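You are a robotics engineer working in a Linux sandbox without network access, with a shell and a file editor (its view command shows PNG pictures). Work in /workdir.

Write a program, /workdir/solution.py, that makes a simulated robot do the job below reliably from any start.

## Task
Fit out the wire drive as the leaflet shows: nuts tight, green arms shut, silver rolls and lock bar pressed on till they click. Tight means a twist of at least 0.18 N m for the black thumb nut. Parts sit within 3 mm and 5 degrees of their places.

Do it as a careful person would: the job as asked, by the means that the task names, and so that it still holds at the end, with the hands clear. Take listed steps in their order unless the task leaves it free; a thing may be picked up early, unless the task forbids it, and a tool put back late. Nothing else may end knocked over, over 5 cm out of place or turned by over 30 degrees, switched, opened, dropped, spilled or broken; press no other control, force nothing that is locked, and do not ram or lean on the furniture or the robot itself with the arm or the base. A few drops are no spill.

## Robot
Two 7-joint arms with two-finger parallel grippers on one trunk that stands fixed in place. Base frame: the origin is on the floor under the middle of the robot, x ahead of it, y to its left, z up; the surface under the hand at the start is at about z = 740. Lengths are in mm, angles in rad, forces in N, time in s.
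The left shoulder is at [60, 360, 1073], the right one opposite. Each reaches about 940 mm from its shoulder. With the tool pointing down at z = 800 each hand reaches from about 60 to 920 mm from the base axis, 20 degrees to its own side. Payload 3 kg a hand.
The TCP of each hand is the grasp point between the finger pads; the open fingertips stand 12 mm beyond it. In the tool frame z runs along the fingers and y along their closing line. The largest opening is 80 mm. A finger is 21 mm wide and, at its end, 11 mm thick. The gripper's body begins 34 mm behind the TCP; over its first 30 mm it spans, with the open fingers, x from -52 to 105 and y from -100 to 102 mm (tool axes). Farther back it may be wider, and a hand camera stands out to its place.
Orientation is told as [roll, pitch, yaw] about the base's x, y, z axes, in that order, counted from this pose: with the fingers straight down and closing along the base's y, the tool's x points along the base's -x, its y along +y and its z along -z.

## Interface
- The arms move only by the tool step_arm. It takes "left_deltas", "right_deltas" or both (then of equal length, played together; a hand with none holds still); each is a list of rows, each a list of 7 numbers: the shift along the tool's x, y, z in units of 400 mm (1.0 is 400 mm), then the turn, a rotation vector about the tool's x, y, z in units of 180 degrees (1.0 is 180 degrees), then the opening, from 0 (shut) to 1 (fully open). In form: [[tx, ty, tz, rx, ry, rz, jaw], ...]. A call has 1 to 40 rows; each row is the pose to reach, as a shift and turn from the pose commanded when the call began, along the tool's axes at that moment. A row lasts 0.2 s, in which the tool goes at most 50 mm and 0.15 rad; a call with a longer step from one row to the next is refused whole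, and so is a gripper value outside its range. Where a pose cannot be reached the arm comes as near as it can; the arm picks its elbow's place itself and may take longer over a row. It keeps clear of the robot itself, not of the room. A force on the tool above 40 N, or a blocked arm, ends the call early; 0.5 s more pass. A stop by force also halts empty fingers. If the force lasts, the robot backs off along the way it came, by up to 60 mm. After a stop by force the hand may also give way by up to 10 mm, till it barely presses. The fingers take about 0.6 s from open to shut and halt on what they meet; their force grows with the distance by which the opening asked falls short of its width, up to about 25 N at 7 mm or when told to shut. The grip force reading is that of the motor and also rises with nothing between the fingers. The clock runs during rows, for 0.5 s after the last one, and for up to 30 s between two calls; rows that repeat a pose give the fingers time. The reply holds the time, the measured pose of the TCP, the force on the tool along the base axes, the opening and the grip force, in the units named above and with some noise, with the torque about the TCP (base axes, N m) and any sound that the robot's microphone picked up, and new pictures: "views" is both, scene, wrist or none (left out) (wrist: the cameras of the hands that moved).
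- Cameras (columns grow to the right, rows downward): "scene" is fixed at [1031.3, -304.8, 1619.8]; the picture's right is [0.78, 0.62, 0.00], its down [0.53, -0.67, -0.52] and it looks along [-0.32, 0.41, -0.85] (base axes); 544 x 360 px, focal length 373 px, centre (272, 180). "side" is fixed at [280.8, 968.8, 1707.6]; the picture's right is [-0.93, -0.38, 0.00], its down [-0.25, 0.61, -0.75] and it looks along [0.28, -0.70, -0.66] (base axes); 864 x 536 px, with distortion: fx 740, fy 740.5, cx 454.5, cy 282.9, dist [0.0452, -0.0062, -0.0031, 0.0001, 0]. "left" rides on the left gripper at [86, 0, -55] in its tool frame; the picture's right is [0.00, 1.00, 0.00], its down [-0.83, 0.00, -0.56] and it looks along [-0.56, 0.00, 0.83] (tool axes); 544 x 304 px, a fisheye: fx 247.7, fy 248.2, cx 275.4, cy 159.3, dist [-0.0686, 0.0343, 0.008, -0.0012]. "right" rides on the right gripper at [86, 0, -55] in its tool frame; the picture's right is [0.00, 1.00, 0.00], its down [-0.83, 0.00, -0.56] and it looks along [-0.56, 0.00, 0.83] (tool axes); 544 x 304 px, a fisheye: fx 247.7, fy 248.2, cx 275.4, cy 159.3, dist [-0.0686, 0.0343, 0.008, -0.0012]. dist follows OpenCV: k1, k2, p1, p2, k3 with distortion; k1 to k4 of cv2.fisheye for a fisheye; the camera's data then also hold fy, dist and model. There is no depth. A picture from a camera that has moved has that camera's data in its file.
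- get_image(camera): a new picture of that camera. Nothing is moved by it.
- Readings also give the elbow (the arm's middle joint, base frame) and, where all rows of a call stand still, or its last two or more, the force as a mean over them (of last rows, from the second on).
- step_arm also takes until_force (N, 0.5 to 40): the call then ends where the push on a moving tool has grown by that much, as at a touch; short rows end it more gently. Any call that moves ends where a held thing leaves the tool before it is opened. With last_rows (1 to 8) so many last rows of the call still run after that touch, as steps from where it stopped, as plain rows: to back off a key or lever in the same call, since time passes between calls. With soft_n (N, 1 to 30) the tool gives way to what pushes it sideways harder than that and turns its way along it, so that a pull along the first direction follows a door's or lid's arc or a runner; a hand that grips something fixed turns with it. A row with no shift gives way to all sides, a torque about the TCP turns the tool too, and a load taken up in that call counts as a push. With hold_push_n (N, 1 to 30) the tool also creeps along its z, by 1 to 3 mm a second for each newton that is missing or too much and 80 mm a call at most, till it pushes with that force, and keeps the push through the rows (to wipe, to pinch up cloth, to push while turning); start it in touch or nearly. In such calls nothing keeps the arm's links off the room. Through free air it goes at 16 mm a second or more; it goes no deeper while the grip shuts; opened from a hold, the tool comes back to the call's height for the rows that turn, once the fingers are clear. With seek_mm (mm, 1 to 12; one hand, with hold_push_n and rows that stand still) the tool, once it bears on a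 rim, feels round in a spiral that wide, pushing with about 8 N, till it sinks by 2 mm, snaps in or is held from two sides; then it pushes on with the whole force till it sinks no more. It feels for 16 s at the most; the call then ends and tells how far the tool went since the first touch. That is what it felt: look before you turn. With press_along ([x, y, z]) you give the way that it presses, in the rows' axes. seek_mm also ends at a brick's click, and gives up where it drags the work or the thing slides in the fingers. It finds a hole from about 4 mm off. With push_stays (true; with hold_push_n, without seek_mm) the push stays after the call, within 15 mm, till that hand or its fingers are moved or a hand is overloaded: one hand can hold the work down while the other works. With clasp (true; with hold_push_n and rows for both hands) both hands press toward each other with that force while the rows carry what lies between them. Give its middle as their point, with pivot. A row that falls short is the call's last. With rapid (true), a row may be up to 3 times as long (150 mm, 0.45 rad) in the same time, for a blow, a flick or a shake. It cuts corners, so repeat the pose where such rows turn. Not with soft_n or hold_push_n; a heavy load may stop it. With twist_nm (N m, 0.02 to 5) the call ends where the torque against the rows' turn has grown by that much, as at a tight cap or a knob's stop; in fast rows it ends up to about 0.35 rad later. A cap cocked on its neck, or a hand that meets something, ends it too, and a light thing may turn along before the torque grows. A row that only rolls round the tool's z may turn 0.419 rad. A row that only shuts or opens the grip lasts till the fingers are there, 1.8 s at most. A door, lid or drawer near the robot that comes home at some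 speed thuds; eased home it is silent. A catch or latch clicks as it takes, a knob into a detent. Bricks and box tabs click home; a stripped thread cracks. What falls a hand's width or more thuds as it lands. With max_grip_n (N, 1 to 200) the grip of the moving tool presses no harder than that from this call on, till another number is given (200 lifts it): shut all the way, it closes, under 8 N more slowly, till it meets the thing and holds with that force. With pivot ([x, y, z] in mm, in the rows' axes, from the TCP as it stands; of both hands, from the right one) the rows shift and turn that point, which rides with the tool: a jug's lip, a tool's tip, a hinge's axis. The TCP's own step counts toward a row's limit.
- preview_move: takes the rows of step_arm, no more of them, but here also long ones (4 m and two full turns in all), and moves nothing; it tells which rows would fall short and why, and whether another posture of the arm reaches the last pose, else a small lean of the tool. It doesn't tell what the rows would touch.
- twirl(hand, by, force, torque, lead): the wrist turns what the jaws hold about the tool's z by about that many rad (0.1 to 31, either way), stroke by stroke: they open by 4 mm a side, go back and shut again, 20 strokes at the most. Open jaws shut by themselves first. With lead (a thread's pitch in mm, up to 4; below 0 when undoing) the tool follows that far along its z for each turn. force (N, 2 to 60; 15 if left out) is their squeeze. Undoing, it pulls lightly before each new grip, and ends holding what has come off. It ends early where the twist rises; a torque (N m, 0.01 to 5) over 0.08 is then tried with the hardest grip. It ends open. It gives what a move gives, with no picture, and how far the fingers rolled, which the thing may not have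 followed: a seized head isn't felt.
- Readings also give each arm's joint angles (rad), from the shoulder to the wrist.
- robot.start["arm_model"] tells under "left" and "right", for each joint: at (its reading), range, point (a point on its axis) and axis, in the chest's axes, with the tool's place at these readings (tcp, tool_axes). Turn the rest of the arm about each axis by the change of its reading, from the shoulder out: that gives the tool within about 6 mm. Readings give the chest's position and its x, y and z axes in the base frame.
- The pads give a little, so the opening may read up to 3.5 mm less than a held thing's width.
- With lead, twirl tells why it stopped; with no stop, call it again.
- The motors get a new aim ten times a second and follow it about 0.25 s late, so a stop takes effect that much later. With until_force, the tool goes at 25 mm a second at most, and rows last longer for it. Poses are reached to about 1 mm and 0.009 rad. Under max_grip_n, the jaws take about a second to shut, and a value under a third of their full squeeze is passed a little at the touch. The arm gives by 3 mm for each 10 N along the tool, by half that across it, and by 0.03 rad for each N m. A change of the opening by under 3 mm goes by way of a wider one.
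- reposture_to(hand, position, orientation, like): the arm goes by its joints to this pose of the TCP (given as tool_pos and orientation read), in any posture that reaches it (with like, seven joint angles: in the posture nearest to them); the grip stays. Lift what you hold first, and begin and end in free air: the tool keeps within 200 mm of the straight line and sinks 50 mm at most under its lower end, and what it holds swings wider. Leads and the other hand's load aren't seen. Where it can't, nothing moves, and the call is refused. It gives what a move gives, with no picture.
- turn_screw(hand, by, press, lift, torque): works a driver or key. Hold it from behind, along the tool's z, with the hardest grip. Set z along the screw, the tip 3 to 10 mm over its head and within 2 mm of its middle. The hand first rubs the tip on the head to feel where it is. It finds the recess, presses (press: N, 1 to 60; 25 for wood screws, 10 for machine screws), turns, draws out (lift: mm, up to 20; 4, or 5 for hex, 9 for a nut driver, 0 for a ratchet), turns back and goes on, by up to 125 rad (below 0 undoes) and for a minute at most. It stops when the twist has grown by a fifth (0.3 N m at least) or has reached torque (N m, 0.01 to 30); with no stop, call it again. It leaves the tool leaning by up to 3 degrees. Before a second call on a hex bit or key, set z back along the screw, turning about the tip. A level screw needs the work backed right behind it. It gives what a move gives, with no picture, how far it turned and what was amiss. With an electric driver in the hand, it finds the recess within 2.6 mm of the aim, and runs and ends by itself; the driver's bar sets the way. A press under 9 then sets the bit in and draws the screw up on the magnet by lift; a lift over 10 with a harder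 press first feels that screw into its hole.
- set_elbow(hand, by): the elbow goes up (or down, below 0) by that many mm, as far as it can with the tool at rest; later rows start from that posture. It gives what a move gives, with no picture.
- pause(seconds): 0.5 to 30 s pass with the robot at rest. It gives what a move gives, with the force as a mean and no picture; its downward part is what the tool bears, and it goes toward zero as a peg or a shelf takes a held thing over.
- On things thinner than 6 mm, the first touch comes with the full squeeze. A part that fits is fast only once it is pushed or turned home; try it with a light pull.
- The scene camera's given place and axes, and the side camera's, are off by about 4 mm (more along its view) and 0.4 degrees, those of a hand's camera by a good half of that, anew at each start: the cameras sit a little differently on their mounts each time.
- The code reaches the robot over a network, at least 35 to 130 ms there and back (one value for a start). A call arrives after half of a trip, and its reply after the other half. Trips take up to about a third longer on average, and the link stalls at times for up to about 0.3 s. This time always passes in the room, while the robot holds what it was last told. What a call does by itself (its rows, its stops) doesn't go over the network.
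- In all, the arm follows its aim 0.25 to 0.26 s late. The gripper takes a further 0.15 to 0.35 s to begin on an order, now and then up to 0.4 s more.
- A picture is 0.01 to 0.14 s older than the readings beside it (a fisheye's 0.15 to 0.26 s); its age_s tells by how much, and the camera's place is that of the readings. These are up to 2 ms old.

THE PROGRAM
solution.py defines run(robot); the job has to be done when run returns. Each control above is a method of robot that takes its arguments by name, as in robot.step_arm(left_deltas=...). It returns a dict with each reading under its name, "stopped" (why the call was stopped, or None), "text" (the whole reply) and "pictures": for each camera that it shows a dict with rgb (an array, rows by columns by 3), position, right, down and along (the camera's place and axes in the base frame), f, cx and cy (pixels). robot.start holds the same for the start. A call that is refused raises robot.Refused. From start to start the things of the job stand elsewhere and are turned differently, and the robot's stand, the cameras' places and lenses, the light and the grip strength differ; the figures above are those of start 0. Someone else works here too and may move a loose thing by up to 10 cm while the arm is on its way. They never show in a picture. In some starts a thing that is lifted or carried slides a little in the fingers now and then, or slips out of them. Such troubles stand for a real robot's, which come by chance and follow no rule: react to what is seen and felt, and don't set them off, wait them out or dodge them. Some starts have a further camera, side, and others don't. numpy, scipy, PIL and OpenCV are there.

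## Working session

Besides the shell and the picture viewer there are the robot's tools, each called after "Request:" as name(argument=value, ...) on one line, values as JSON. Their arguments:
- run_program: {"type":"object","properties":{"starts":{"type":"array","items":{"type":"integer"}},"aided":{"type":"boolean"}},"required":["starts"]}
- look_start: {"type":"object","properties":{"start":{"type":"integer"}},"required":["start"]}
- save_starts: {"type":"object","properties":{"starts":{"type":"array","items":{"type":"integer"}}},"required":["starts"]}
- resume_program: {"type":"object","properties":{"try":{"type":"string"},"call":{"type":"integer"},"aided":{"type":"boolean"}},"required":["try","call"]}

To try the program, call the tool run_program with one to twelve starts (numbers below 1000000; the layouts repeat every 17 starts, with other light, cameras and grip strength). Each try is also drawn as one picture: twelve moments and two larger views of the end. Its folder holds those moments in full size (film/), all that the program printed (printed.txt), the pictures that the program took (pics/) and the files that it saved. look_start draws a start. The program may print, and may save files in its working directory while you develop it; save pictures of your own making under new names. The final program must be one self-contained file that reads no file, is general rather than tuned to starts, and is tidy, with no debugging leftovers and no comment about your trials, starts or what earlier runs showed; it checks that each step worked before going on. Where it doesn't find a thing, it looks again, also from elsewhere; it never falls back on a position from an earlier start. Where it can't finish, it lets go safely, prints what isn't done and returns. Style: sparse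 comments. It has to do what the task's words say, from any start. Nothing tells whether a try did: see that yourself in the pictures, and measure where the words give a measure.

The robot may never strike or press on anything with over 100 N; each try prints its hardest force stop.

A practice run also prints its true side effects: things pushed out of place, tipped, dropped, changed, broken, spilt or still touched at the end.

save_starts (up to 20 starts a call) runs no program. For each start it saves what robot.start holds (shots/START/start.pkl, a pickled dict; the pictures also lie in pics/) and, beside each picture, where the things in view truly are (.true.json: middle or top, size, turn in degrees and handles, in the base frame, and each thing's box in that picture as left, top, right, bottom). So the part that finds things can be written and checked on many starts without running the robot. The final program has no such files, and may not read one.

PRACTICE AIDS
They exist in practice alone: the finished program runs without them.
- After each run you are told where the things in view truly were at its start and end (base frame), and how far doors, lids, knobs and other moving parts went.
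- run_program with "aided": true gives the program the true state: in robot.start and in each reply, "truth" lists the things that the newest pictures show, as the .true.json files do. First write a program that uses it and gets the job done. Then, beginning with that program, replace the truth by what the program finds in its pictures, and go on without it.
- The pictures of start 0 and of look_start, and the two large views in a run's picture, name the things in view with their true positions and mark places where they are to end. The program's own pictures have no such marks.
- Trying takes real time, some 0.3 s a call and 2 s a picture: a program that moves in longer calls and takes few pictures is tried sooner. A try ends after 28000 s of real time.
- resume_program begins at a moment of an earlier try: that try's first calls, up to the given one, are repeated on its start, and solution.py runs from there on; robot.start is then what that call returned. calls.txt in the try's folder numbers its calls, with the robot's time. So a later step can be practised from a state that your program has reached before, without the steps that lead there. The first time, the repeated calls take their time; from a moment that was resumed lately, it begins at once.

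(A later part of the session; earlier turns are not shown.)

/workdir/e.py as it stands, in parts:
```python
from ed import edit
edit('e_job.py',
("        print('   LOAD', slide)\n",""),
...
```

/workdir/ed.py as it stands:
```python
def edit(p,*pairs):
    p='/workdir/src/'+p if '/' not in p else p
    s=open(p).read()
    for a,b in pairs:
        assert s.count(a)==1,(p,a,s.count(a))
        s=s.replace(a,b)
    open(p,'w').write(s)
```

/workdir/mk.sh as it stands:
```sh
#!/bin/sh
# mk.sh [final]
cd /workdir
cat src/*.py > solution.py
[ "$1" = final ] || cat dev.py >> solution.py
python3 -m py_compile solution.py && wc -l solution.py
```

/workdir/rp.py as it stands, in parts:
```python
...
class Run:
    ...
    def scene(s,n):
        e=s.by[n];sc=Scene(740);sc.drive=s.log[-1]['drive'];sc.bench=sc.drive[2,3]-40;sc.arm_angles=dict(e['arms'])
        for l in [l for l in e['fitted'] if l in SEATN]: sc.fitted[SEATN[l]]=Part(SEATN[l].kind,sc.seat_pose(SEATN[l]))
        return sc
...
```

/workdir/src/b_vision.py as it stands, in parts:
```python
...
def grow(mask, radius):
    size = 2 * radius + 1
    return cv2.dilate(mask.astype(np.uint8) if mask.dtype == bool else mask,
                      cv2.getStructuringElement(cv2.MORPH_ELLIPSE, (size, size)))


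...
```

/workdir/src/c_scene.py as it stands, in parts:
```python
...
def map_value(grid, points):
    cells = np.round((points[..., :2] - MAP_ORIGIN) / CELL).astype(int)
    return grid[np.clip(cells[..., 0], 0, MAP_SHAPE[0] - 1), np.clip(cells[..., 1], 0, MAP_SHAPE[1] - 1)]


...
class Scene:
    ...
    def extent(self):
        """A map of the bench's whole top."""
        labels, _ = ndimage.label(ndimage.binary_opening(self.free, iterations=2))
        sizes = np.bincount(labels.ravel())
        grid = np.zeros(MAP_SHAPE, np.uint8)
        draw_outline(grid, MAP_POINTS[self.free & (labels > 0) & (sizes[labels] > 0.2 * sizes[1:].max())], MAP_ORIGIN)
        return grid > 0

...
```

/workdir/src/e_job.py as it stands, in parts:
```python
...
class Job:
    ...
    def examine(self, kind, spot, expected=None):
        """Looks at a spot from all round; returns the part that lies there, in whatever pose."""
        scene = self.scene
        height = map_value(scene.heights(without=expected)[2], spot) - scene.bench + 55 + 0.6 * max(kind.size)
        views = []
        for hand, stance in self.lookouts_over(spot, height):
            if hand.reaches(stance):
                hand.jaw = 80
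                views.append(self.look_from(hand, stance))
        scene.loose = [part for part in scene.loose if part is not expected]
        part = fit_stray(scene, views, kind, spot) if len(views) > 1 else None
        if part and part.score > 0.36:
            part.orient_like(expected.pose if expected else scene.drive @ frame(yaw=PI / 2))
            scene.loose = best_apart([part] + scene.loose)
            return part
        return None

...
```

```bash
cd /workdir && cat src/d_hand.py; cat dev.py; cat t17.py
```

```text
# ---------------------------------------------------------------- the arms

def finger_points(opening):
    tips = lattice((-10.5, -5, 0, 5, 10.5), (0, 4, 8, 12), (12,))
    edges = lattice((-10.5, 0, 10.5), (0, 6, 12), (6, 0, -8))
    flare = np.vstack([lattice((-10.5, -5, 0, 5, 10.5), (12 + out,), (-3 - out,)) for out in (4, 8, 13)])
    one = np.vstack([tips, edges, flare]) + [0, opening / 2, 0]
    return np.vstack([one, one * [1, -1, 1]])


def body_points():
    palm = lattice(range(-18, 19, 6), range(-84, 85, 6), (-22.5,))
    body = lattice((-28, -14, 0, 14, 28), range(-99, 100, 6), (-33,))
    mounts = lattice((*range(-50, -29, 7), *range(35, 106, 7)), range(-30, 31, 6), (-33,))
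    mounts[:, 2] -= 0.7 * np.maximum(mounts[:, 0] - 75, 0)
    wrist = lattice((-55, 55), (-95, -50, 0, 50, 95), (-110, -160, -210))
    return np.vstack([palm, body, mounts, wrist])


BODY_POINTS = body_points()
HOUSING_POINTS = lattice((-45, -15, 15, 45), (-45, -15, 15, 45), (0, 45, 90, 130))


class Hand:
    UPPER_ARM, FOREARM, WRIST_LENGTH, WRIST_OFFSET = 326.6, 392.8, 207, 88

    def __init__(self, robot, name):
        self.robot, self.name = robot, name
        self.side = 1 if name == 'left' else -1
        model = robot.start['arm_model'][name]
        self.shoulder = np.add(robot.start['chest position'], model['point'][0])
        self.joint_ranges = model['range']
        self.sounds = ''
        self.read(robot.start)
        self.aim = self.tool
        self.jaw = min(80.0, self.opening)
        self.camera = Camera(robot.start['pictures'][name], self.tool)
        self.load = self.lifted_at = None

    def read(self, reply):
        self.reply, self.stopped = reply, reply['stopped'] or ''
        roll, pitch, yaw = reply[self.name + '_orientation']
        self.tool = frame(*reply[self.name + '_tool_pos'], yaw, pitch, roll) @ TOOL_DOWN
        self.opening = max(0.0, reply[self.name + '_opening'])
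        self.force = np.array(reply[self.name + '_wrist_force'])
        self.torque = np.array(reply[self.name + '_ft_torque'])
        self.last_joint = reply[self.name + '_joint angles'][6]
        self.sounds += ''.join(line for line in reply.get('text', '').splitlines() if line.startswith('heard'))

    @property
    def stance(self):
        """The commanded pose, with the yaw counted on from the wrist's angle."""
        position = self.aim[:3, 3]
        yaw, pitch, roll = Rotation.from_matrix((self.aim @ TOOL_DOWN)[:3, :3]).as_euler('ZYX')
        rough = heading(position - self.shoulder) + self.side * self.last_joint
        return stance_at(*position, rough + wrap(yaw - rough), pitch, roll)

    def wrist(self, stance, forearm=None):
        """The wrist's centre as seen from the shoulder, and the way from there to the tool's axis."""
        along = tool_frame(stance)[:3, 2]
        flange = stance[:3] - self.WRIST_LENGTH * along - self.shoulder
        forearm = flange if forearm is None else forearm
        outward = forearm - along * (forearm @ along)
        outward /= np.copysign(length(outward), outward @ flange)
        return flange - self.WRIST_OFFSET * outward, outward

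    def forearm_slope(self, wrist):
        span = length(wrist)
        cosine = (self.FOREARM ** 2 + span ** 2 - self.UPPER_ARM ** 2) / (2 * self.FOREARM * span)
        return np.arcsin(wrist[2] / span) - np.arccos(min(cosine, 1)) - 0.21

    def housing(self, stance):
        """Points of the wrist's housing, which stands out to one side; a straight wrist may swing it lower."""
        along = tool_frame(stance)[:3, 2]
        wrist, _ = self.wrist(stance)
        for _ in range(3):
            forearm = frame(yaw=heading(wrist), pitch=-self.forearm_slope(wrist))[:3, 0]
            wrist, outward = self.wrist(stance, forearm)
        axes = [along, outward, self.side * np.cross(along, outward)]
        swing = 18 + 150 * max(0.7 - np.arccos(forearm @ along), 0) * length(along[:2])
        return self.shoulder + wrist + HOUSING_POINTS @ axes - [0, 0, swing]

    def reaches(self, stance, spare=2):
        """Checks the arm's length and the two wrist joints, with the elbow up."""
        across, _, along = tool_frame(stance)[:3, :3].T
        wrist, outward = self.wrist(stance)
        if not 220 < length(wrist) < self.UPPER_ARM + self.FOREARM - spare:
            return False
        bend = self.forearm_slope(wrist) - np.arctan2(along[2], along[:2] @ wrist[:2] / length(wrist[:2]))
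        rough = stance[3] - heading(wrist)
        twist = rough + wrap(np.arctan2(np.cross(outward, across) @ along, -outward @ across) - rough)
        low, high = self.joint_ranges[6]
        return bend > self.joint_ranges[5][0] + 0.1 and low + 0.2 < self.side * twist < high - 0.25

    def play(self, stances, **options):
        """Runs one row for each stance; tells whether all of them ran."""
        for first in range(0, len(stances), 24):
            goals = [tool_frame(stance) for stance in stances[first:first + 24]]
            steps = [inverse(self.aim) @ goal for goal in goals]
            rows = [np.r_[step[:3, 3] / 400, rotation_vector(step) / PI, self.jaw / 80].tolist()
                    for step in steps]
            extra = {key: value for key, value in options.items()
                     if key != 'views' or first + 24 >= len(stances)}
            self.read(self.robot.step_arm(**{self.name + '_deltas': rows}, **extra))
            error = inverse(goals[-1]) @ self.tool
            arrived = not self.stopped and length(error[:3, 3]) < 3 and length(rotation_vector(error)) < 0.03
            if arrived and 'hold_push_n' not in options:
                self.aim = goals[-1] @ nudge(0.2 * error[:3, 3], 0.2 * rotation_vector(error))
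            else:
                self.aim = self.tool
            if self.load and self.opening < 6:
                kind, self.load = self.load.kind, None
                raise Dropped(kind, self.lifted_at, self.tool[:3, 3])
            if not arrived:
                return False
        return True

    def move(self, *waypoints, step=40, **options):
        """Goes through the stances in straight lines, easing into each."""
        stances, here = [], self.stance
        for goal in map(np.asarray, waypoints):
            change = goal - here
            count = int(np.ceil(max(length(change[:3]) / step, length(change[3:]) / 0.12, 1e-6)))
            shares = np.arange(1, count + 1) / count
            if step > 10 and length(change[:3]) > 12:
                shares = np.r_[shares[:-1], 1 - 0.4 / count, 1 - 0.1 / count, 1]
            stances += [here + change * share for share in shares]
            here = goal
        if 'views' in options:
            stances.append(here)
        return self.play(stances, **options)

    def stay(self, rows, **options):
        return self.play([self.stance] * rows, **options)

    def set_jaw(self, opening, **options):
        self.jaw = float(np.clip(opening, 0, 80))
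        self.stay(3, **options)

    def rise(self, height, step=4, **options):
        return self.move(raised(self.stance, height), step=step, **options)

    def press(self, force, rows=4, **options):
        """Pushes along the fingers, then takes the strain off."""
        self.stay(rows, hold_push_n=force, **options)
        self.rise(np.clip(0.3 * self.force[2], 0.1, 5))
        self.aim = self.tool

    def view(self):
        """The picture of the last call, or else a new one."""
        if self.name not in self.reply.get('pictures', {}):
            self.stay(1, views='wrist')
        return View(self.camera, self.reply['pictures'][self.name]['rgb'], self.tool, self.opening)

    def clearance(self, heights, stance, opening=None, wide=True):
        """How far the hand is above all that lies under it: as it is now, or empty at this opening."""
        tool = tool_frame(stance)
        groups = [(apply(tool, finger_points(opening or max(self.jaw, self.opening))), 0),
                  (apply(tool, BODY_POINTS), 1), (self.housing(stance), 1)]
        if self.load and not opening:
            groups.append((apply(tool @ self.load.pose, self.load.kind.filling), 0))
        return min((points[:, 2] - map_value(heights[margin + wide], points)).min() for points, margin in groups)

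    def drawn_in(self, stance, reach=740):
        out = stance[:2] - self.shoulder[:2]
        return np.r_[self.shoulder[:2] + out * min(1, reach / length(out)), stance[2:]]

    def route(self, start, goal):
        """Corners of a way that stays in reach: leaning tools are drawn in before they turn."""
        if all(self.reaches(stance, 0) for stance in np.linspace(start, goal, 12)[1:-1]):
            return [start, goal]
        first, last = self.drawn_in(start), self.drawn_in(goal)
        return [start, first, stance_at(*first[:4]), stance_at(*last[:4]), last, goal]

    def way_to(self, goal, heights):
        """Up, across above everything on the way, and down to the goal."""
        start = self.stance
        if length(goal[:2] - start[:2]) < 6 and length(goal[3:] - start[3:]) < 0.05:
            return [goal]
        corners = self.route(start, goal)
        level = -np.inf
        for here, there in zip(corners, corners[1:]):
            count = 2 + int(length(there[:2] - here[:2]) / 6 + length(there[3:] - here[3:]) / 0.06)
            for stance in np.linspace(here, there, count):
                level = max(level, stance[2] + 9 - self.clearance(heights, stance))
        lifted = [np.r_[corner[:2], max(corner[2], level), corner[3:]] for corner in corners]
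        way = [start, *lifted, goal]
        return [there for here, there in zip(way, way[1:]) if length(there - here) > 0.01]

    def lift_elbow(self):
        self.read(self.robot.set_elbow(hand=self.name, by=250))
        self.aim = self.tool

    def travel(self, goal, heights, **options):
        if abs(goal[4]) > 0.5:
            # The elbow drifts down by itself, and a leaning tool leaves no room for that.
            self.rise(10)
            self.lift_elbow()
            self.move(*self.way_to(raised(goal, 30), heights))
            self.lift_elbow()
        for _ in range(2):
            arrived = self.move(*self.way_to(goal, heights), **options)
            if arrived or self.stopped:
                break
        return arrived


# ======== development harness ========
import pickle, time, traceback
np.set_printoptions(precision=1, suppress=True, linewidth=220)
NAMES = {'gold drive roll': GOLD, 'black thumb nut': NUT, 'blue wire guide': BLUE, 'yellow wire guide': YELLOW, 'white wire guide': WHITE, 'silver pressure roll': SILVER, 'red lock bar': BAR}
_SKIP = ('time_s', 'left_', 'right_', 'chest', 'left joints', 'right joints', 'stops so far', 'stopped in')
RNG = np.random.default_rng(); N_INJECT = 2; FRACTION = (0.0, 0.9)
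_W = np.array([0.2, 0.2, 1, 1, 1.5, 1.5, 1.5, 0.4, 0.4, 1.2]); INJECT = [SEATS[i].label for i in sorted(RNG.choice(10, N_INJECT, replace=False, p=_W / _W.sum()))]
LOG = []; CTX = ['']; JOB = []; LINES = []
import builtins, io
def print(*a, **k):
    b = io.StringIO(); builtins.print(*a, file=b); LINES.append(b.getvalue())
    if str(a[0]).startswith(('Not ', 'Traceback', '!!')): builtins.print(*a)
import inspect, copy
def _where():
    return '>'.join(f.function for f in inspect.stack()[::-1] if f.function not in ('run', '_run', 'do', 'play', '_where', 'call', 'wrapped', '<module>', '<listcomp>') and f.filename == __file__)
def _things(o):
    t = o.get('truth') or []
    return t['things'] if isinstance(t, dict) else t
class Spy:
    def __init__(s, r): s.r = r; s.start = r.start; s.Refused = r.Refused; s.n = 0
    def __getattr__(s, name):
        def call(**kw):
            o = getattr(s.r, name)(**kw); s.n += 1
            h = 'right' if 'right_deltas' in kw or kw.get('hand') == 'right' else 'left'
            w = _where()
            opt = {k: v for k, v in kw.items() if 'deltas' not in k and k != 'hand'}
            if h + '_tool_pos' in o:
                print(f"#{s.n} {o['time_s']:.0f} {h[0]} {w} {opt or ''} p{o[h+'_tool_pos']} o{o[h+'_orientation']} j{o[h+'_opening']} F{o[h+'_wrist_force']} E{o[h+'_elbow'][2]:.0f}" + (f" T{o[h+'_ft_torque'][2]}" if 'turn_hard' in w else ''), (o['stopped'] or '')[:110], [l[:150] for l in o['text'].split('\n') if not l.startswith(_SKIP)] or '')
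            if 'leant' in o.get('text', ''): print('!! LEANT', s.n, w[-40:], [l for l in o['text'].split('\n') if 'leant' in l], o.get(h + '_joint angles'))
            if o.get('pictures') and h in o['pictures'] and h + '_orientation' in o:
                job = JOB[0]; hand = getattr(job, h); r, p, y = o[h + '_orientation']
                tool = frame(*o[h + '_tool_pos'], y, p, r) @ TOOL_DOWN
                sc = job.scene
                LOG.append(dict(n=s.n, where=w, hand=h, pic=o['pictures'][h], tool=tool, opening=o[h + '_opening'], truth=_things(o), mount=hand.camera.mount, tint=hand.camera.bench_tint,
                                load=hand.load and (hand.load.kind.name, hand.load.pose), drive=sc.drive, arms=dict(sc.arm_angles), fitted=[q.label for q in sc.fitted], ctx=CTX[0]))
                if hand.load:
                    est = (tool @ hand.load.pose)[:3, 3]
                    for t in _things(o):
                        if NAMES.get(t['name']) is hand.load.kind and length(est - t['centre']) < 25:
                            d = tool[:3, :3].T @ (t['centre'] - est)
                            print('!! SLID %d' % s.n if length(d) > 2.6 or t['tilt'] > 3 else '   HELD', t['name'], 'off(tool)', d, 'tilt', t['tilt'])
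            if JOB and getattr(JOB[0], h).load and o.get('stopped') and 'force' not in o['stopped'] and 'twist' not in o['stopped'] and 'torque grew' not in o['stopped'] and 'sank' not in o['stopped'] and name == 'step_arm':
                print('!! EVENT', s.n, w[-40:], np.round(o[h + '_tool_pos']), o['stopped'][:70], [(t['name'], t['centre'], t.get('yaw'), t.get('tilt')) for t in _things(s.r.get_image(camera='scene')) if NAMES.get(t['name']) is getattr(JOB[0], h).load.kind])
            return o
        return call
def _wrap(cls, name, after):
    f = getattr(cls, name)
    def wrapped(self, *a, **k):
        r = f(self, *a, **k); after(self, r, *a); return r
    setattr(cls, name, wrapped)
def _noted(sc, found, view):
    T = [t for e in LOG if np.allclose(e['tool'], view.tool) for t in e['truth']]
    out = []
    for p in found:
        c = [t for t in T if NAMES.get(t['name']) is p.kind and length(p.centre - t['centre']) < 15]
        out.append(f"{p.kind.name.split()[0]} {p.centre[:2]} s{p.score:.2f}" + ((f" e{p.centre[:2] - c[0]['centre'][:2]}" + ('' if p.kind.round else f" {np.degrees(wrap(heading(p.pose[:3,0])-np.radians(c[0]['yaw']),PI)):.0f}d")) if c else ' ?' if T else ''))
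    print('   SAW', ' | '.join(out))
_wrap(Scene, 'note', _noted)
_wrap(Scene, 'fit_drive', lambda sc, r, views, *a: print('   DRIVE', np.round(sc.drive[:3, 3], 2).tolist(), round(heading(sc.drive[:3, 0]), 4), {k: round(float(np.degrees(v)), 1) for k, v in sc.arm_angles.items()}, 'share %.2f' % r, 'mount', np.round(views[0].camera.mount[:3, 3], 2).tolist()))
_fs = fit_stray
def fit_stray(scene, views, kind, spot):
    p = _fs(scene, views, kind, spot)
    T = [t for t in LOG[-1]['truth'] + LOG[-2]['truth'] + LOG[-3]['truth'] if NAMES.get(t['name']) is kind and length(p.centre - t['centre']) < 30]
    print('!! EX' if p.score > 0.3 and (not T or length(p.centre - T[0]['centre']) > 3 or p.score < 0.6) else '   EX', LOG[-1]['n'], kind.name.split()[0], '%d %d %d' % tuple(p.centre), 't%.0f' % np.degrees(np.arccos(np.clip(p.pose[2, 2], -1, 1))), 's%.2f' % p.score, ('e%.0f t%d' % (length(p.centre - T[0]['centre']), T[0]['tilt'])) if T else '?')
    return p
_sl = find_slide
def find_slide(*a):
    r = _sl(*a); print('   LOAD', r); return r
_wrap(Job, 'sits', lambda job, r, seat: print('   SITS' if r else '!! NOT SITTING', seat.label))
_fit = Job.fit
def fit(self, seat):
    CTX[0] = seat.label; print('== FIT', seat.label); return _fit(self, seat)
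Job.fit = fit
_ins = Job.insert
MODES = {'torque'}; FLIP = ['lock bar']; DONE = set()
def insert(self, seat):
    load = self.left.load
    if 'yaw' in MODES and not seat.kind.round and seat not in DONE:
        load.pose = load.pose @ frame(yaw=PI)
    if 'flip' in MODES and seat.label in FLIP and seat not in DONE:
        DONE.add(seat); load.pose = load.pose @ frame(roll=PI); load.tumbled = True; print('!! FLIP', self.robot.n, seat.label); return False
    if INJECT and seat.label == INJECT[0]:
        INJECT.pop(0); hand = self.left; goal = self.seating_stance(seat); H = self.scene.heights()
        for _ in range(500):
            xy = hand.stance[:2] + RNG.uniform(*FRACTION) * (goal[:2] - hand.stance[:2])
            st = stance_at(*xy, 800, hand.stance[3] + RNG.uniform(-1.5, 1.5), RNG.choice([-0.5, 0.6, 0.9, 1.1]), RNG.uniform(-0.5, 0.5))
            st[2] += max(0, 15 - hand.clearance(H, st))
            if hand.reaches(st, 20) and -3.5 < st[3] < 2.5: break
        self.go(hand, st); load, hand.load = hand.load, None
        print('!! INJECT', self.robot.n, seat.label, st.round(1))
        hand.set_jaw(60)
        raise Dropped(load.kind, hand.lifted_at, hand.tool[:3, 3])
    return _ins(self, seat)
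Job.insert = insert
_th = Job.turn_hard
def turn_hard(self):
    hand = self.left
    def nutyaw(): return [t['yaw'] for t in _things(self.robot.r.get_image(camera='left')) if NAMES.get(t['name']) is NUT and length(hand.tool[:2, 3] - t['centre'][:2]) < 9] if 'torque' in MODES else ''
    y0 = nutyaw(); r = _th(self)
    print('   TWIST', r, 'grip', hand.reply['left_gripper_force'], y0, nutyaw(), hand.sounds if 'crack' in hand.sounds else ''); return r
Job.turn_hard = turn_hard
_sd = Job.set_down
def set_down(self, hand):
    k = hand.load.kind; _sd(self, hand); p = self.scene.loose[-1]
    print('!! SET' if p.tumbled else '   SET', self.robot.n, hand.name[0], k.name.split()[0], '%d %d' % tuple(p.centre[:2]), 't%.0f' % np.degrees(np.arccos(np.clip(p.pose[2, 2], -1, 1))))
Job.set_down = set_down
_init = Job.__init__
def _ji(self, robot): _init(self, robot); JOB.append(self)
Job.__init__ = _ji
_run = run
def run(robot):
    t0 = time.time()
    try: _run(Spy(robot))
    except Exception: LINES.append(traceback.format_exc()); builtins.print('CRASH', traceback.format_exc()[-220:])
    for e in LOG: e['pic'] = dict(e['pic'], rgb=cv2.imencode('.png', np.ascontiguousarray(e['pic']['rgb']))[1])
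    for k in range(0, len(LOG), 100): pickle.dump(LOG[k:k + 100], open('log%d.pkl' % (k // 100), 'wb'))
    open('log.txt', 'w').write(''.join(LINES))
    builtins.print('cpu', round(time.process_time()), 'wall', round(time.time() - t0), 'pics', len(LOG))
from rp import *
from multiprocessing import Pool
C=drop_cases('024')
SC={R.dir:job_from(R).scene for R in {c[0] for c in C}};LEAF={d:s.leaflet for d,s in SC.items()}
def others(R,ns,c):
    T={}
    for n in ns:
        for t in R.by[n]['truth']:
            if t['name'] in NAMES and length(c-t['centre'])>3: T[tuple(np.round(np.array(t['centre'])/3))]=t
    out=[]
    for t in T.values():
        k=NAMES[t['name']]
        if t['tilt'] in (0,180): out.append(Part(k,frame(*t['centre'],np.radians(t['yaw']))))
        else: out.append(Part(Kind('junk','x',(30,30,30),[disc(0,0,max(k.size)/2,-10,10)],0),frame(*t['centre'])))
    return out
def one(i):
    R,k,c,t,ns=C[i]
    sc=R.scene(ns[0]);sc.leaflet=LEAF[R.dir];sc.free=SC[R.dir].free.copy();sc.loose=others(R,ns,c);vs=[R.view(n) for n in ns[:4]]
    t0=time.time();
    p=fit_stray(sc,vs,k,c+[12,-9,0])
    tilt=np.degrees(np.arccos(np.clip(p.pose[2,2],-1,1)))
    sym=k in (GOLD,SILVER,BAR)
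    dt=abs(tilt-t['tilt']);dt=min(dt,abs(180-tilt-t['tilt'])) if sym else dt
    bad=length(p.centre-c)>3 or dt>8
    txt=f"{i} {k.name} z{c[2]:.0f} e{np.round(p.centre-c,1)} t{tilt:.0f}/{t['tilt']} s{p.score:.2f} {time.time()-t0:.0f}s"+(' BAD' if bad else '')
    return txt,bad,[label(crop(overlay(v,[p.body],2),v.project(c),40,2),i) for v in vs[:4]]
if __name__=='__main__':
    I=list(map(int,sys.argv[1:])) or range(len(C))
    res=Pool(2).map(one,I,1)
    for r in res:
        if r[1] or float(r[0].split(" s")[-1][:4])<0.6: print(r[0])
    ims=[im for r in res if r[1] or sys.argv[1:] for im in r[2]]
    if ims: sheet(ims,8)
```

```bash
cd /workdir && cp -r src old/src_038 && python3 - <<'E'
from ed import edit
edit('e_job.py',("        if part and part.score > 0.36:\n","        if part and part.score > 0.36 and map_value(grow(scene.extent(), 2), part.centre):\n"))
E
cat src/a_shapes.py
```

```text
"""Fits out the wire drive: gold rolls, thumb nuts, guides, arms, silver rolls, lock bar.

Lengths are in mm and angles in rad. Poses are 4x4 matrices in the base frame; a tool
pose is also written as a stance, (x, y, z, yaw, pitch, roll).
"""
import itertools
from contextlib import suppress
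from dataclasses import dataclass
from functools import cache, cached_property

import cv2
import numpy as np
from scipy import ndimage
from scipy.optimize import least_squares
from scipy.spatial.transform import Rotation

PI = np.pi
TIGHT = 0.18
TOOL_DOWN = np.diag([-1.0, 1.0, -1.0, 1.0])


class GiveUp(Exception):
    pass


class Dropped(Exception):
    def __init__(self, kind, start, end):
        super().__init__(kind.name)
        self.kind, self.way = kind, np.linspace(start, end, 1 + int(length(end - start) / 70))


# ---------------------------------------------------------------- geometry

def frame(x=0.0, y=0.0, z=0.0, yaw=0.0, pitch=0.0, roll=0.0):
    cy, sy, cp, sp = np.cos(yaw), np.sin(yaw), np.cos(pitch), np.sin(pitch)
    cr, sr = np.cos(roll), np.sin(roll)
    return np.array([[cy * cp, cy * sp * sr - sy * cr, cy * sp * cr + sy * sr, x],
                     [sy * cp, sy * sp * sr + cy * cr, sy * sp * cr - cy * sr, y],
                     [-sp, cp * sr, cp * cr, z],
                     [0, 0, 0, 1.0]])


def nudge(shift, rotation):
    pose = frame(*shift)
    pose[:3, :3] = Rotation.from_rotvec(rotation).as_matrix()
    return pose


def turned(pose, shift, rotation=(0, 0, 0)):
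    """The pose shifted, and turned about its own origin, along the outer axes."""
    result = nudge((0, 0, 0), rotation) @ pose
    result[:3, 3] = pose[:3, 3] + shift
    return result


def turn_between(start, end):
    return Rotation.align_vectors([end], [start])[0].as_rotvec()


def stance_at(x, y, z, yaw=0.0, pitch=0.0, roll=0.0):
    return np.array([x, y, z, yaw, pitch, roll], float)


def raised(stance, height):
    return stance + stance_at(0, 0, height)


def tool_frame(stance):
    return frame(*stance) @ TOOL_DOWN


def inverse(pose):
    return np.linalg.inv(pose)


def apply(pose, points):
    return np.asarray(points, float) @ pose[:3, :3].T + pose[:3, 3]


def rotation_vector(pose):
    return Rotation.from_matrix(pose[:3, :3]).as_rotvec()


def heading(vector):
    return np.arctan2(vector[1], vector[0])


def wrap(angle, period=2 * PI):
    return (angle + period / 2) % period - period / 2


def length(vectors):
    return np.linalg.norm(vectors, axis=-1)


def lattice(*axes):
    return np.array(list(itertools.product(*axes)), float)


class Prism:
    """An upright convex solid; edges names those that show: top, bottom, sides."""

    def __init__(self, outline, low, high, edges, solid):
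        self.outline, self.low, self.high = outline, low, high
        self.edges, self.solid = edges, solid
        count = len(outline)
        self.corners = np.c_[np.tile(outline, (2, 1)), np.repeat([low, high], count)]
        self.sides = np.roll(outline, -1, 0) - outline
        walls = np.c_[self.sides[:, 1], -self.sides[:, 0], np.zeros(count)]
        walls /= length(walls)[:, None]
        self.normals = np.vstack([walls, [0, 0, 1], [0, 0, -1]])
        self.offsets = np.r_[(walls[:, :2] * outline).sum(1), high, -low]

    def depths(self, points):
        return (self.offsets - points @ self.normals.T).min(1)

    def hides(self, points, eye):
        outside = points @ self.normals.T - self.offsets + 0.25
        rate = (eye - points) @ self.normals.T
        crossing = -outside / np.where(rate == 0, 1e-9, rate)
        return np.where(rate < 0, crossing, 0).max(1) < np.where(rate >= 0, crossing, 1).min(1)

    def edge_points(self, eye, spacing):
        """Rows of (point, direction) along the edges that can be seen from the eye."""
        facing = self.normals @ eye > self.offsets
        walls, lines = facing[:-2], []
        for i, (corner, side) in enumerate(zip(self.outline, self.sides)):
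            if 't' in self.edges and (walls[i] or facing[-2]):
                lines.append((*corner, self.high, *side, 0))
            if 'b' in self.edges and (walls[i] or facing[-1]):
                lines.append((*corner, self.low, *side, 0))
            if 's' in self.edges and walls[i] != walls[i - 1]:
                lines.append((*corner, self.low, 0, 0, self.high - self.low))
        rows = []
        for line in np.array(lines):
            size = length(line[3:])
            count = max(1, int(size / spacing))
            rows += [(*(line[:3] + line[3:] * (k + 0.5) / count), *line[3:] / size)
                     for k in range(count)]
        return np.array(rows).reshape(-1, 6)


def disc(x, y, radius, low, high, edges='', solid=True):
    count = 36 if radius > 10 else 18
    angles = np.arange(count) * 2 * PI / count
    outline = np.c_[x + radius * np.cos(angles), y + radius * np.sin(angles)]
    return Prism(outline, low, high, edges, solid)


def block(x, y, long, wide, low, high, edges='', solid=True, yaw=0.0):
    corners = np.array([[1, -1, 0], [1, 1, 0], [-1, 1, 0], [-1, -1, 0]]) * [long / 2, wide / 2, 0]
    return Prism(apply(frame(x, y, 0, yaw), corners)[:, :2], low, high, edges, solid)


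def link(end, wide, low, high, edges):
    return block(end[0] / 2, end[1] / 2, length(end), wide, low, high, edges, yaw=heading(end))


# ---------------------------------------------------------------- the kit

@dataclass(eq=False)
class Kind:
    name: str
    colour: str
    size: tuple
    shapes: list
    grip_height: float
    round: bool = False
    faces_alike: bool = False

    @cached_property
    def corners(self):
        return np.vstack([shape.corners for shape in self.shapes if shape.solid])

    @cached_property
    def filling(self):
        """Points all through the part."""
        points = lattice(*(np.linspace(-size / 2, size / 2, int(size / 4) + 2) for size in self.size))
        return points[length(points[:, :2]) < self.size[0] / 2 + 1] if self.round else points

    def core(self, closing, firm):
        """Points that pads closing along this line can bear on, as seen along it."""
        if self.round and abs(closing[2]) < 0.7:
            low = self.shapes[0].low if firm else -self.size[2] / 2
            return lattice((0,), (0,), np.linspace(low, self.size[2] / 2, 9))
        return self.filling * (0.8 if self.round else 1)

    @property
    def coats(self):
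        """The colour of each solid."""
        return [self.colour, 'gold', 'gold'] if self is NUT else [self.colour]

    def attitude(self, up):
        """From the upward direction in the part's axes: quarter turns short of upright, and tilt."""
        x, y, z = np.moveaxis(np.abs(up), -1, 0)
        side = np.hypot(x, y) if self.round else np.maximum(x, y)
        turns = np.where(z > side, 2 * (up[..., 2] < 0), 1 + ((y > x) & (self is BAR)))
        return turns, np.arccos(np.clip(np.maximum(z, side), 0, 1))


def roll(name, colour, bore):
    shapes = [disc(0, 0, 19.7, -6, 6, 'tb'), disc(0, 0, bore, 5.9, 6, 't', solid=False)]
    return Kind(name, colour, (40, 40, 12), shapes, 8.5, round=True, faces_alike=True)


def guide(colour, shade):
    return Kind(colour + ' guide', shade, (24, 12, 34), [block(0, 0, 24, 12, -17, 17, 'tbs')], 12)


GOLD = roll('gold roll', 'gold', 8.8)
SILVER = roll('silver roll', 'pale', 5.4)
NUT = Kind('thumb nut', 'dark', (28, 28, 24),
           [disc(0, 0, 13.8, -1.3, 12, 'tbs'), disc(0, 0, 11.3, -12, -9.5, 'b'),
            disc(0, 0, 8, -9.5, -1.3)], 8.5, round=True)
GUIDES = BLUE, YELLOW, WHITE = guide('blue', 'blue'), guide('yellow', 'yellow'), guide('white', 'pale')
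BAR = Kind('lock bar', 'red', (78, 22, 16), [block(0, 0, 78, 22, -8, 8, 'tbs')], 7, faces_alike=True)
KINDS = (GOLD, NUT, BLUE, YELLOW, WHITE, SILVER, BAR)

# The drive's frame lies on top of its plate, midway between the arms' pivots; x points
# from the gears to the handles and y to the side marked IN.
PLATE_HEIGHT = 40
PIVOT_Y = 92
ARM_OPEN = PI / 4
ROLL_PIN = np.array([-24.6, -55.9])
HANDLE = np.array([18.6, -67.8])


def drive_shapes():
    shapes = [block(-12.9, 0, 184.2, 228.8, -10, 0, 't'),
              block(-12.9, 0, 170, 215, -PLATE_HEIGHT, -10),
              block(-32, 0, 82, 280, -PLATE_HEIGHT, -35),
              disc(18.8, 0, 7.9, 0, 23.9, 'tsb'), disc(18.8, 0, 4.2, 23.9, 37.5, 'ts')]
    for y in (-88.3, 88.3):
        shapes.append(block(-95, y, 12.5, 34.5, 0, 0.1, 't', solid=False))
    for y in (-36, 36):
        shapes += [disc(-65.5, y, 19.6, 0, 6.3, 't'), disc(-65.5, y, 7.6, 6.3, 17.8, 'tsb'),
                   disc(-65.5, y, 2.9, 17.8, 32, 'ts')]
    for y in (-78, 0, 78):
        shapes += [block(-45.1, y, 18.7, 30.7, 0, 9.2, 't'),
                   block(-45.1, y, 14, 25.9, 9.1, 9.2, 't', solid=False)]
    return shapes


def arm_shapes(side):
    pin, handle = ROLL_PIN * [1, side], HANDLE * [1, side]
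    return [disc(0, 0, 12, 0, 5.9, 't'), disc(*pin, 15, 0, 5.9, 't'),
            link(pin, 16, 0, 5.9, 't'), link(handle, 13.8, 0, 5.9, 't'),
            disc(*handle, 7.8, 0, 23.6, 'ts'), disc(*handle, 4.3, 23.6, 35.6, 'ts'),
            disc(*pin, 3.9, 5.9, 19, 'ts'), disc(0, 0, 6, 5.9, 10)]


def arm_frame(side, angle):
    return frame(0, side * PIVOT_Y, 0, side * angle)


DRIVE = drive_shapes()
ARMS = {1: arm_shapes(1), -1: arm_shapes(-1)}


@dataclass(eq=False)
class Seat:
    label: str
    kind: Kind
    place: tuple
    lead_in: float
    push: float
    clicks: bool = False
    hand_yaw: float = -PI / 2


# In the leaflet's order; lead_in is the height above its place at which a part meets it.
GOLD_SEATS = [Seat('left gold roll', GOLD, (-65.5, 36, 12.2), 26, 6),
              Seat('right gold roll', GOLD, (-65.5, -36, 12.2), 26, 6)]
NUT_SEATS = [Seat('left thumb nut', NUT, (-65.5, 36, 30.2), 14, 4),
             Seat('right thumb nut', NUT, (-65.5, -36, 30.2), 14, 4)]
GUIDE_SEATS = [Seat('blue guide', BLUE, (-45.1, 78, 17), 9.2, 6),
               Seat('white guide', WHITE, (-45.1, -78, 17), 9.2, 6),
               Seat('yellow guide', YELLOW, (-45.1, 0, 17), 9.2, 6)]
SILVER_SEATS = [Seat('left silver roll', SILVER, (-24.6, 36.1, 12), 13, 12, True, 0),
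                Seat('right silver roll', SILVER, (-24.6, -36.1, 12), 13, 12, True, 0)]
BAR_SEAT = Seat('lock bar', BAR, (18.7, 0, 32), 13.5, 12, clicks=True)
SEATS = GOLD_SEATS + NUT_SEATS + GUIDE_SEATS + SILVER_SEATS + [BAR_SEAT]


@dataclass(eq=False)
class Part:
    kind: Kind
    pose: np.ndarray
    score: float = 1.0
    tumbled: bool = False

    @property
    def upright(self):
        turns, tilt = self.kind.attitude(self.pose[2, :3])
        return turns == 0 and tilt < 0.06

    @property
    def centre(self):
        return self.pose[:3, 3]

    @property
    def body(self):
        return self.kind.shapes, self.pose

    def orient_like(self, pose):
        """Of the poses that look the same, takes the one nearest to this."""
        rolls = (0, PI) if self.kind.faces_alike else (0,)
        self.pose = max((self.pose @ frame(yaw=yaw, roll=roll) for yaw in (0, PI) for roll in rolls),
                        key=lambda own: (own * pose)[:3, :3].sum(0) @ (1, 0, 3))

    def overlaps(self, other):
        own, theirs = apply(self.pose, self.kind.filling), apply(other.pose, other.kind.corners)
        level = (own[:, 2] > theirs[:, 2].min() + 3) & (own[:, 2] < theirs[:, 2].max() - 3)
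        return (length(own[level, :2] - other.centre[:2]) < 0.4 * other.kind.size[1]).any()
```

```bash
cd /workdir && cat src/b_vision.py
```

```text
# ---------------------------------------------------------------- pictures

# The bench's light blue as log(R/G), log(B/G); each camera's cast is measured against it.
BENCH_TINT = np.array([-0.21, 0.13])


class Camera:
    """A hand's fisheye camera; mount is its pose in the tool frame."""

    def __init__(self, picture, tool):
        self.focal = np.array([picture['f'], picture.get('fy', picture['f'])])
        self.centre = np.array([picture['cx'], picture['cy']])
        self.distortion = np.asarray(picture['dist'], float)
        pose = frame(*picture['position'])
        pose[:3, :3] = Rotation.from_matrix(
            np.array([picture['right'], picture['down'], picture['along']]).T).as_matrix()
        self.mount = inverse(tool) @ pose
        self.bench_tint = None
        self.shape = picture['rgb'].shape[:2]
        self.pixels = np.indices(self.shape)[::-1].transpose(1, 2, 0)
        self.rays = self.rays_through(self.pixels)
        self.in_lens = length(self.pixels - self.centre) < 255

    def bend(self, angle):
        return angle * np.polyval([*self.distortion[::-1], 1], angle ** 2)

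    def rays_through(self, pixels):
        flat = (pixels - self.centre) / self.focal
        radius = length(flat) + 1e-9
        table = np.linspace(0, 1.5, 600)
        angle = np.interp(radius, self.bend(table), table)
        return np.concatenate([flat * (np.sin(angle) / radius)[..., None],
                               np.cos(angle)[..., None]], -1)

    def project(self, points):
        radius = length(points[..., :2]) + 1e-9
        angle = np.minimum(np.arctan2(radius, points[..., 2]), 1.6)
        return points[..., :2] * (self.bend(angle) / radius)[..., None] * self.focal + self.centre


class View:
    def __init__(self, camera, rgb, tool, opening):
        self.camera, self.tool = camera, tool
        self.image = cv2.GaussianBlur(rgb.astype(np.float32), (0, 0), 0.7)
        own = np.zeros(camera.shape, np.uint8)
        for side in (1, -1):
            pad = lattice((-11, 11), (0, 13), (-9, 13))
            root = np.r_[lattice((-11, 11), (6, 13), (-8,)), lattice((-13, 13), (10, 27), (-22, -34))]
            for piece in (pad, root):
                self.paint(own, apply(tool, (piece + [0, opening / 2 - 0.5, 0]) * [1, side, 1]))
        self.clear = camera.in_lens & (grow(own, 2) == 0)
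        self.clear[int(0.9 * camera.shape[0]):] = False

    @property
    def pose(self):
        return self.tool @ self.camera.mount

    @property
    def eye(self):
        return self.pose[:3, 3]

    @cached_property
    def dots(self):
        """How much darker than their surroundings small spots are."""
        depth = cv2.morphologyEx(np.log(self.image.mean(2) + 3), cv2.MORPH_BLACKHAT, np.ones((11, 11)))
        return grow(depth, 2) * self.clear

    def project(self, points):
        return self.camera.project(apply(inverse(self.pose), points))

    def on_level(self, pixels, z):
        rays = self.camera.rays_through(np.asarray(pixels, float)) @ self.pose[:3, :3].T
        return self.eye + rays * ((z - self.eye[2]) / np.minimum(rays[..., 2:], -1e-3))

    def sample(self, image, points):
        """The image's values where the points are seen, 0 outside the picture."""
        pixels = self.project(points)
        return ndimage.map_coordinates(image, np.moveaxis(pixels, -1, 0)[::-1], order=0)

    def paint(self, canvas, points, origin=0):
        hull = cv2.convexHull(np.round((self.project(points) - origin) * 16).astype(np.int32))
        cv2.fillConvexPoly(canvas, hull, 1, shift=4)

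    def cover(self, bodies):
        canvas = np.zeros(self.camera.shape, np.uint8)
        for shapes, pose in bodies:
            for shape in shapes:
                sides = [shape.corners]
                if length(shape.sides).max() > 50:
                    steps = np.tile(shape.sides, (2, 1)) @ np.eye(2, 3)
                    sides = [shape.corners + steps * k / 6 for k in range(6)]
                self.paint(canvas, apply(pose, np.vstack(sides)))
        return canvas

    def colours(self):
        """Masks by colour name; shadows keep the bench's tint, so they count as bench."""
        logs = np.log(self.image + 3)
        tint = np.dstack([logs[..., 0] - logs[..., 1], logs[..., 2] - logs[..., 1]])
        light = self.image.mean(2)
        if self.camera.bench_tint is None:
            lit = tint[self.clear & (light > np.percentile(light, 50))]
            lit = lit[lit[:, 1] - lit[:, 0] > np.percentile(lit[:, 1] - lit[:, 0], 95) - 0.12]
            self.camera.bench_tint = np.median(lit, 0)
        white = self.camera.bench_tint - BENCH_TINT
        red, blue = np.moveaxis(tint - white, 2, 0)
        soft = cv2.GaussianBlur(tint, (0, 0), 0.8) - white
        blueness = soft @ BENCH_TINT / (BENCH_TINT @ BENCH_TINT)
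        masks = {'bench': (blueness > 0.5) & (length(soft - BENCH_TINT) < 0.22) & (light > 8)}
        lit = light[masks['bench'] & self.clear]
        level = np.percentile(lit, 60) if lit.size > 500 else np.percentile(light, 80)
        bright = self.image.max(2) > 0.2 * level
        masks['red'] = bright & (red > 0.5) & (blue > -0.5 * red)
        masks['blue'] = bright & (blue - red > 0.8) & (blue > 0.15)
        masks['green'] = bright & (red < -0.28) & (blue < -0.2)
        masks['yellow'] = bright & (blue < -0.24) & (red > -0.13) & ~masks['red']
        grey = (blueness <= 0.5) & ~(masks['red'] | masks['green'] | masks['yellow'])
        masks['dark'], masks['pale'] = grey & (light < 0.72 * level), grey & (light > 0.52 * level)
        glare = masks['pale'] & (self.image[..., :2].min(2) > min(215, 1.25 * level))
        creamy = (self.image[..., :2].min(2) > 225) & (np.maximum(blue, tint[..., 1]) < -0.08)
        masks['gold'] = ndimage.binary_propagation(masks['yellow'] | creamy, mask=glare)
        return {name: mask & self.clear for name, mask in masks.items()}


def grow(mask, radius):
    size = 2 * radius + 1
    return cv2.dilate(mask.astype(np.uint8) if mask.dtype == bool else mask,
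                      cv2.getStructuringElement(cv2.MORPH_ELLIPSE, (size, size)))


def hidden(points, eye, bodies):
    result = np.zeros(len(points), bool)
    for shapes, pose in bodies:
        back = inverse(pose)
        local, local_eye = apply(back, points), apply(back, eye)
        for shape in shapes:
            if shape.solid:
                result |= shape.hides(local, local_eye)
    return result


def nearest_edges(image, pixels, normals, reach):
    """Offset and strength of the clearest edge along each normal."""
    steps = np.arange(-reach - 1, reach + 1.01, 0.5)
    profile = 0
    for aside in (-1, 0, 1):
        start = pixels + aside * normals[:, ::-1] * [-1, 1]
        where = (start[:, None] + normals[:, None] * steps[:, None]).astype(np.float32)
        profile = profile + cv2.remap(image, where[..., 0], where[..., 1], cv2.INTER_CUBIC) / 3
    slope = length(profile[:, 2:] - profile[:, :-2])
    before, here, after = slope[:, :-2], slope[:, 1:-1], slope[:, 2:]
    steps = steps[2:-2]
    merit = np.sqrt(here) * ((here >= after) & (here > before)) * np.exp(-(steps / reach) ** 2)
    best = np.arange(len(pixels)), merit.argmax(1)
    curve = np.minimum(before[best] - 2 * here[best] + after[best], -1e-6)
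    offset = steps[best[1]] + 0.5 * np.clip(0.5 * (before[best] - after[best]) / curve, -0.5, 0.5)
    return offset, here[best] * (merit[best] > 0)


def match_edges(view, bodies, others, reach):
    """Pairs model edge points with picture edges: body index, point, pixel, normal, weight."""
    index, local, world = [], [], []
    for k, (shapes, pose) in enumerate(bodies):
        spacing = max(1.5, length(view.eye - pose[:3, 3]) / 90)
        for shape in shapes:
            rows = shape.edge_points(apply(inverse(pose), view.eye), spacing)
            ends = np.stack([apply(pose, rows[:, :3]), apply(pose, rows[:, :3] + rows[:, 3:])], 1)
            seen = view.sample(view.clear, ends[:, 0])
            seen[seen] = ~hidden(ends[seen, 0], view.eye, bodies + others)
            index += [k] * seen.sum()
            local.append(rows[seen, :3])
            world.append(ends[seen])
    if len(index) < 8:
        return None
    pixels = view.project(np.vstack(world))
    along = pixels[:, 1] - pixels[:, 0]
    normals = along[:, ::-1] * [1, -1] / (length(along)[:, None] + 1e-9)
    offset, strength = nearest_edges(view.image, pixels[:, 0], normals, reach)
    return (np.array(index), np.vstack(local), pixels[:, 0] + normals * offset[:, None], normals,
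            np.clip((strength - 2) / 10, 0, 1))


def align(views, model, slack, reaches, others=()):
    """Fits the parameters of model(x) -> bodies to the edges in the views.

    The parameters start at 0 and slack tells how far each may be off. Returns them with
    the share of the model's edges that lie on an edge of the pictures.
    """
    x, share = np.zeros(len(slack)), 0.0
    for reach in reaches:
        bodies = model(x)
        matches = [(view, match_edges(view, bodies, list(others), reach)) for view in views]
        matches = [(view, match) for view, match in matches if match]
        if not matches:
            return x, 0.0

        def misses(x):
            poses = np.array([pose for _, pose in model(x)])
            result = []
            for view, (index, points, pixels, normals, _) in matches:
                world = np.einsum('nij,nj->ni', poses[index, :3, :3], points) + poses[index, :3, 3]
                result.append(((view.project(world) - pixels) * normals).sum(1))
            return np.concatenate(result)

        def residuals(x):
            miss = misses(x) / scale
            return np.r_[weights * scale * np.sign(miss) * np.sqrt(np.log1p(miss ** 2)), x / slack]

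        weights, scale = np.concatenate([match[4] for _, match in matches]), reach / 4
        x = least_squares(residuals, x, x_scale=slack, max_nfev=8).x
        share = np.mean((np.abs(misses(x)) < 1) * np.minimum(1, 3 * weights))
    model(x)
    return x, share


def align_part(views, kind, pose, slack, others, reaches=(5, 3, 2), axes=np.eye(3)):
    """Fits one part; slack gives its play along and about the axes. Returns pose and share."""
    free = np.flatnonzero(slack)

    def placed(x):
        return turned(pose, *(x @ np.eye(6)[free]).reshape(2, 3) @ axes.T)

    x, share = align(views, lambda x: [(kind.shapes, placed(x))], np.array(slack, float)[free], reaches, others)
    return placed(x), share
```

```bash
cd /workdir && ./mk.sh final && grep -n "print(\|open(\|pickle\|truth" solution.py; python3 -m pyflakes solution.py 2>&1 | head; awk 'length>120' solution.py | wc -l; cp solution.py old/final_039.py
```

```text
1726 solution.py
1724:        print(f'Not done: {", ".join(undone)}; {reason}')
python3.13: No module named pyflakes
0
```

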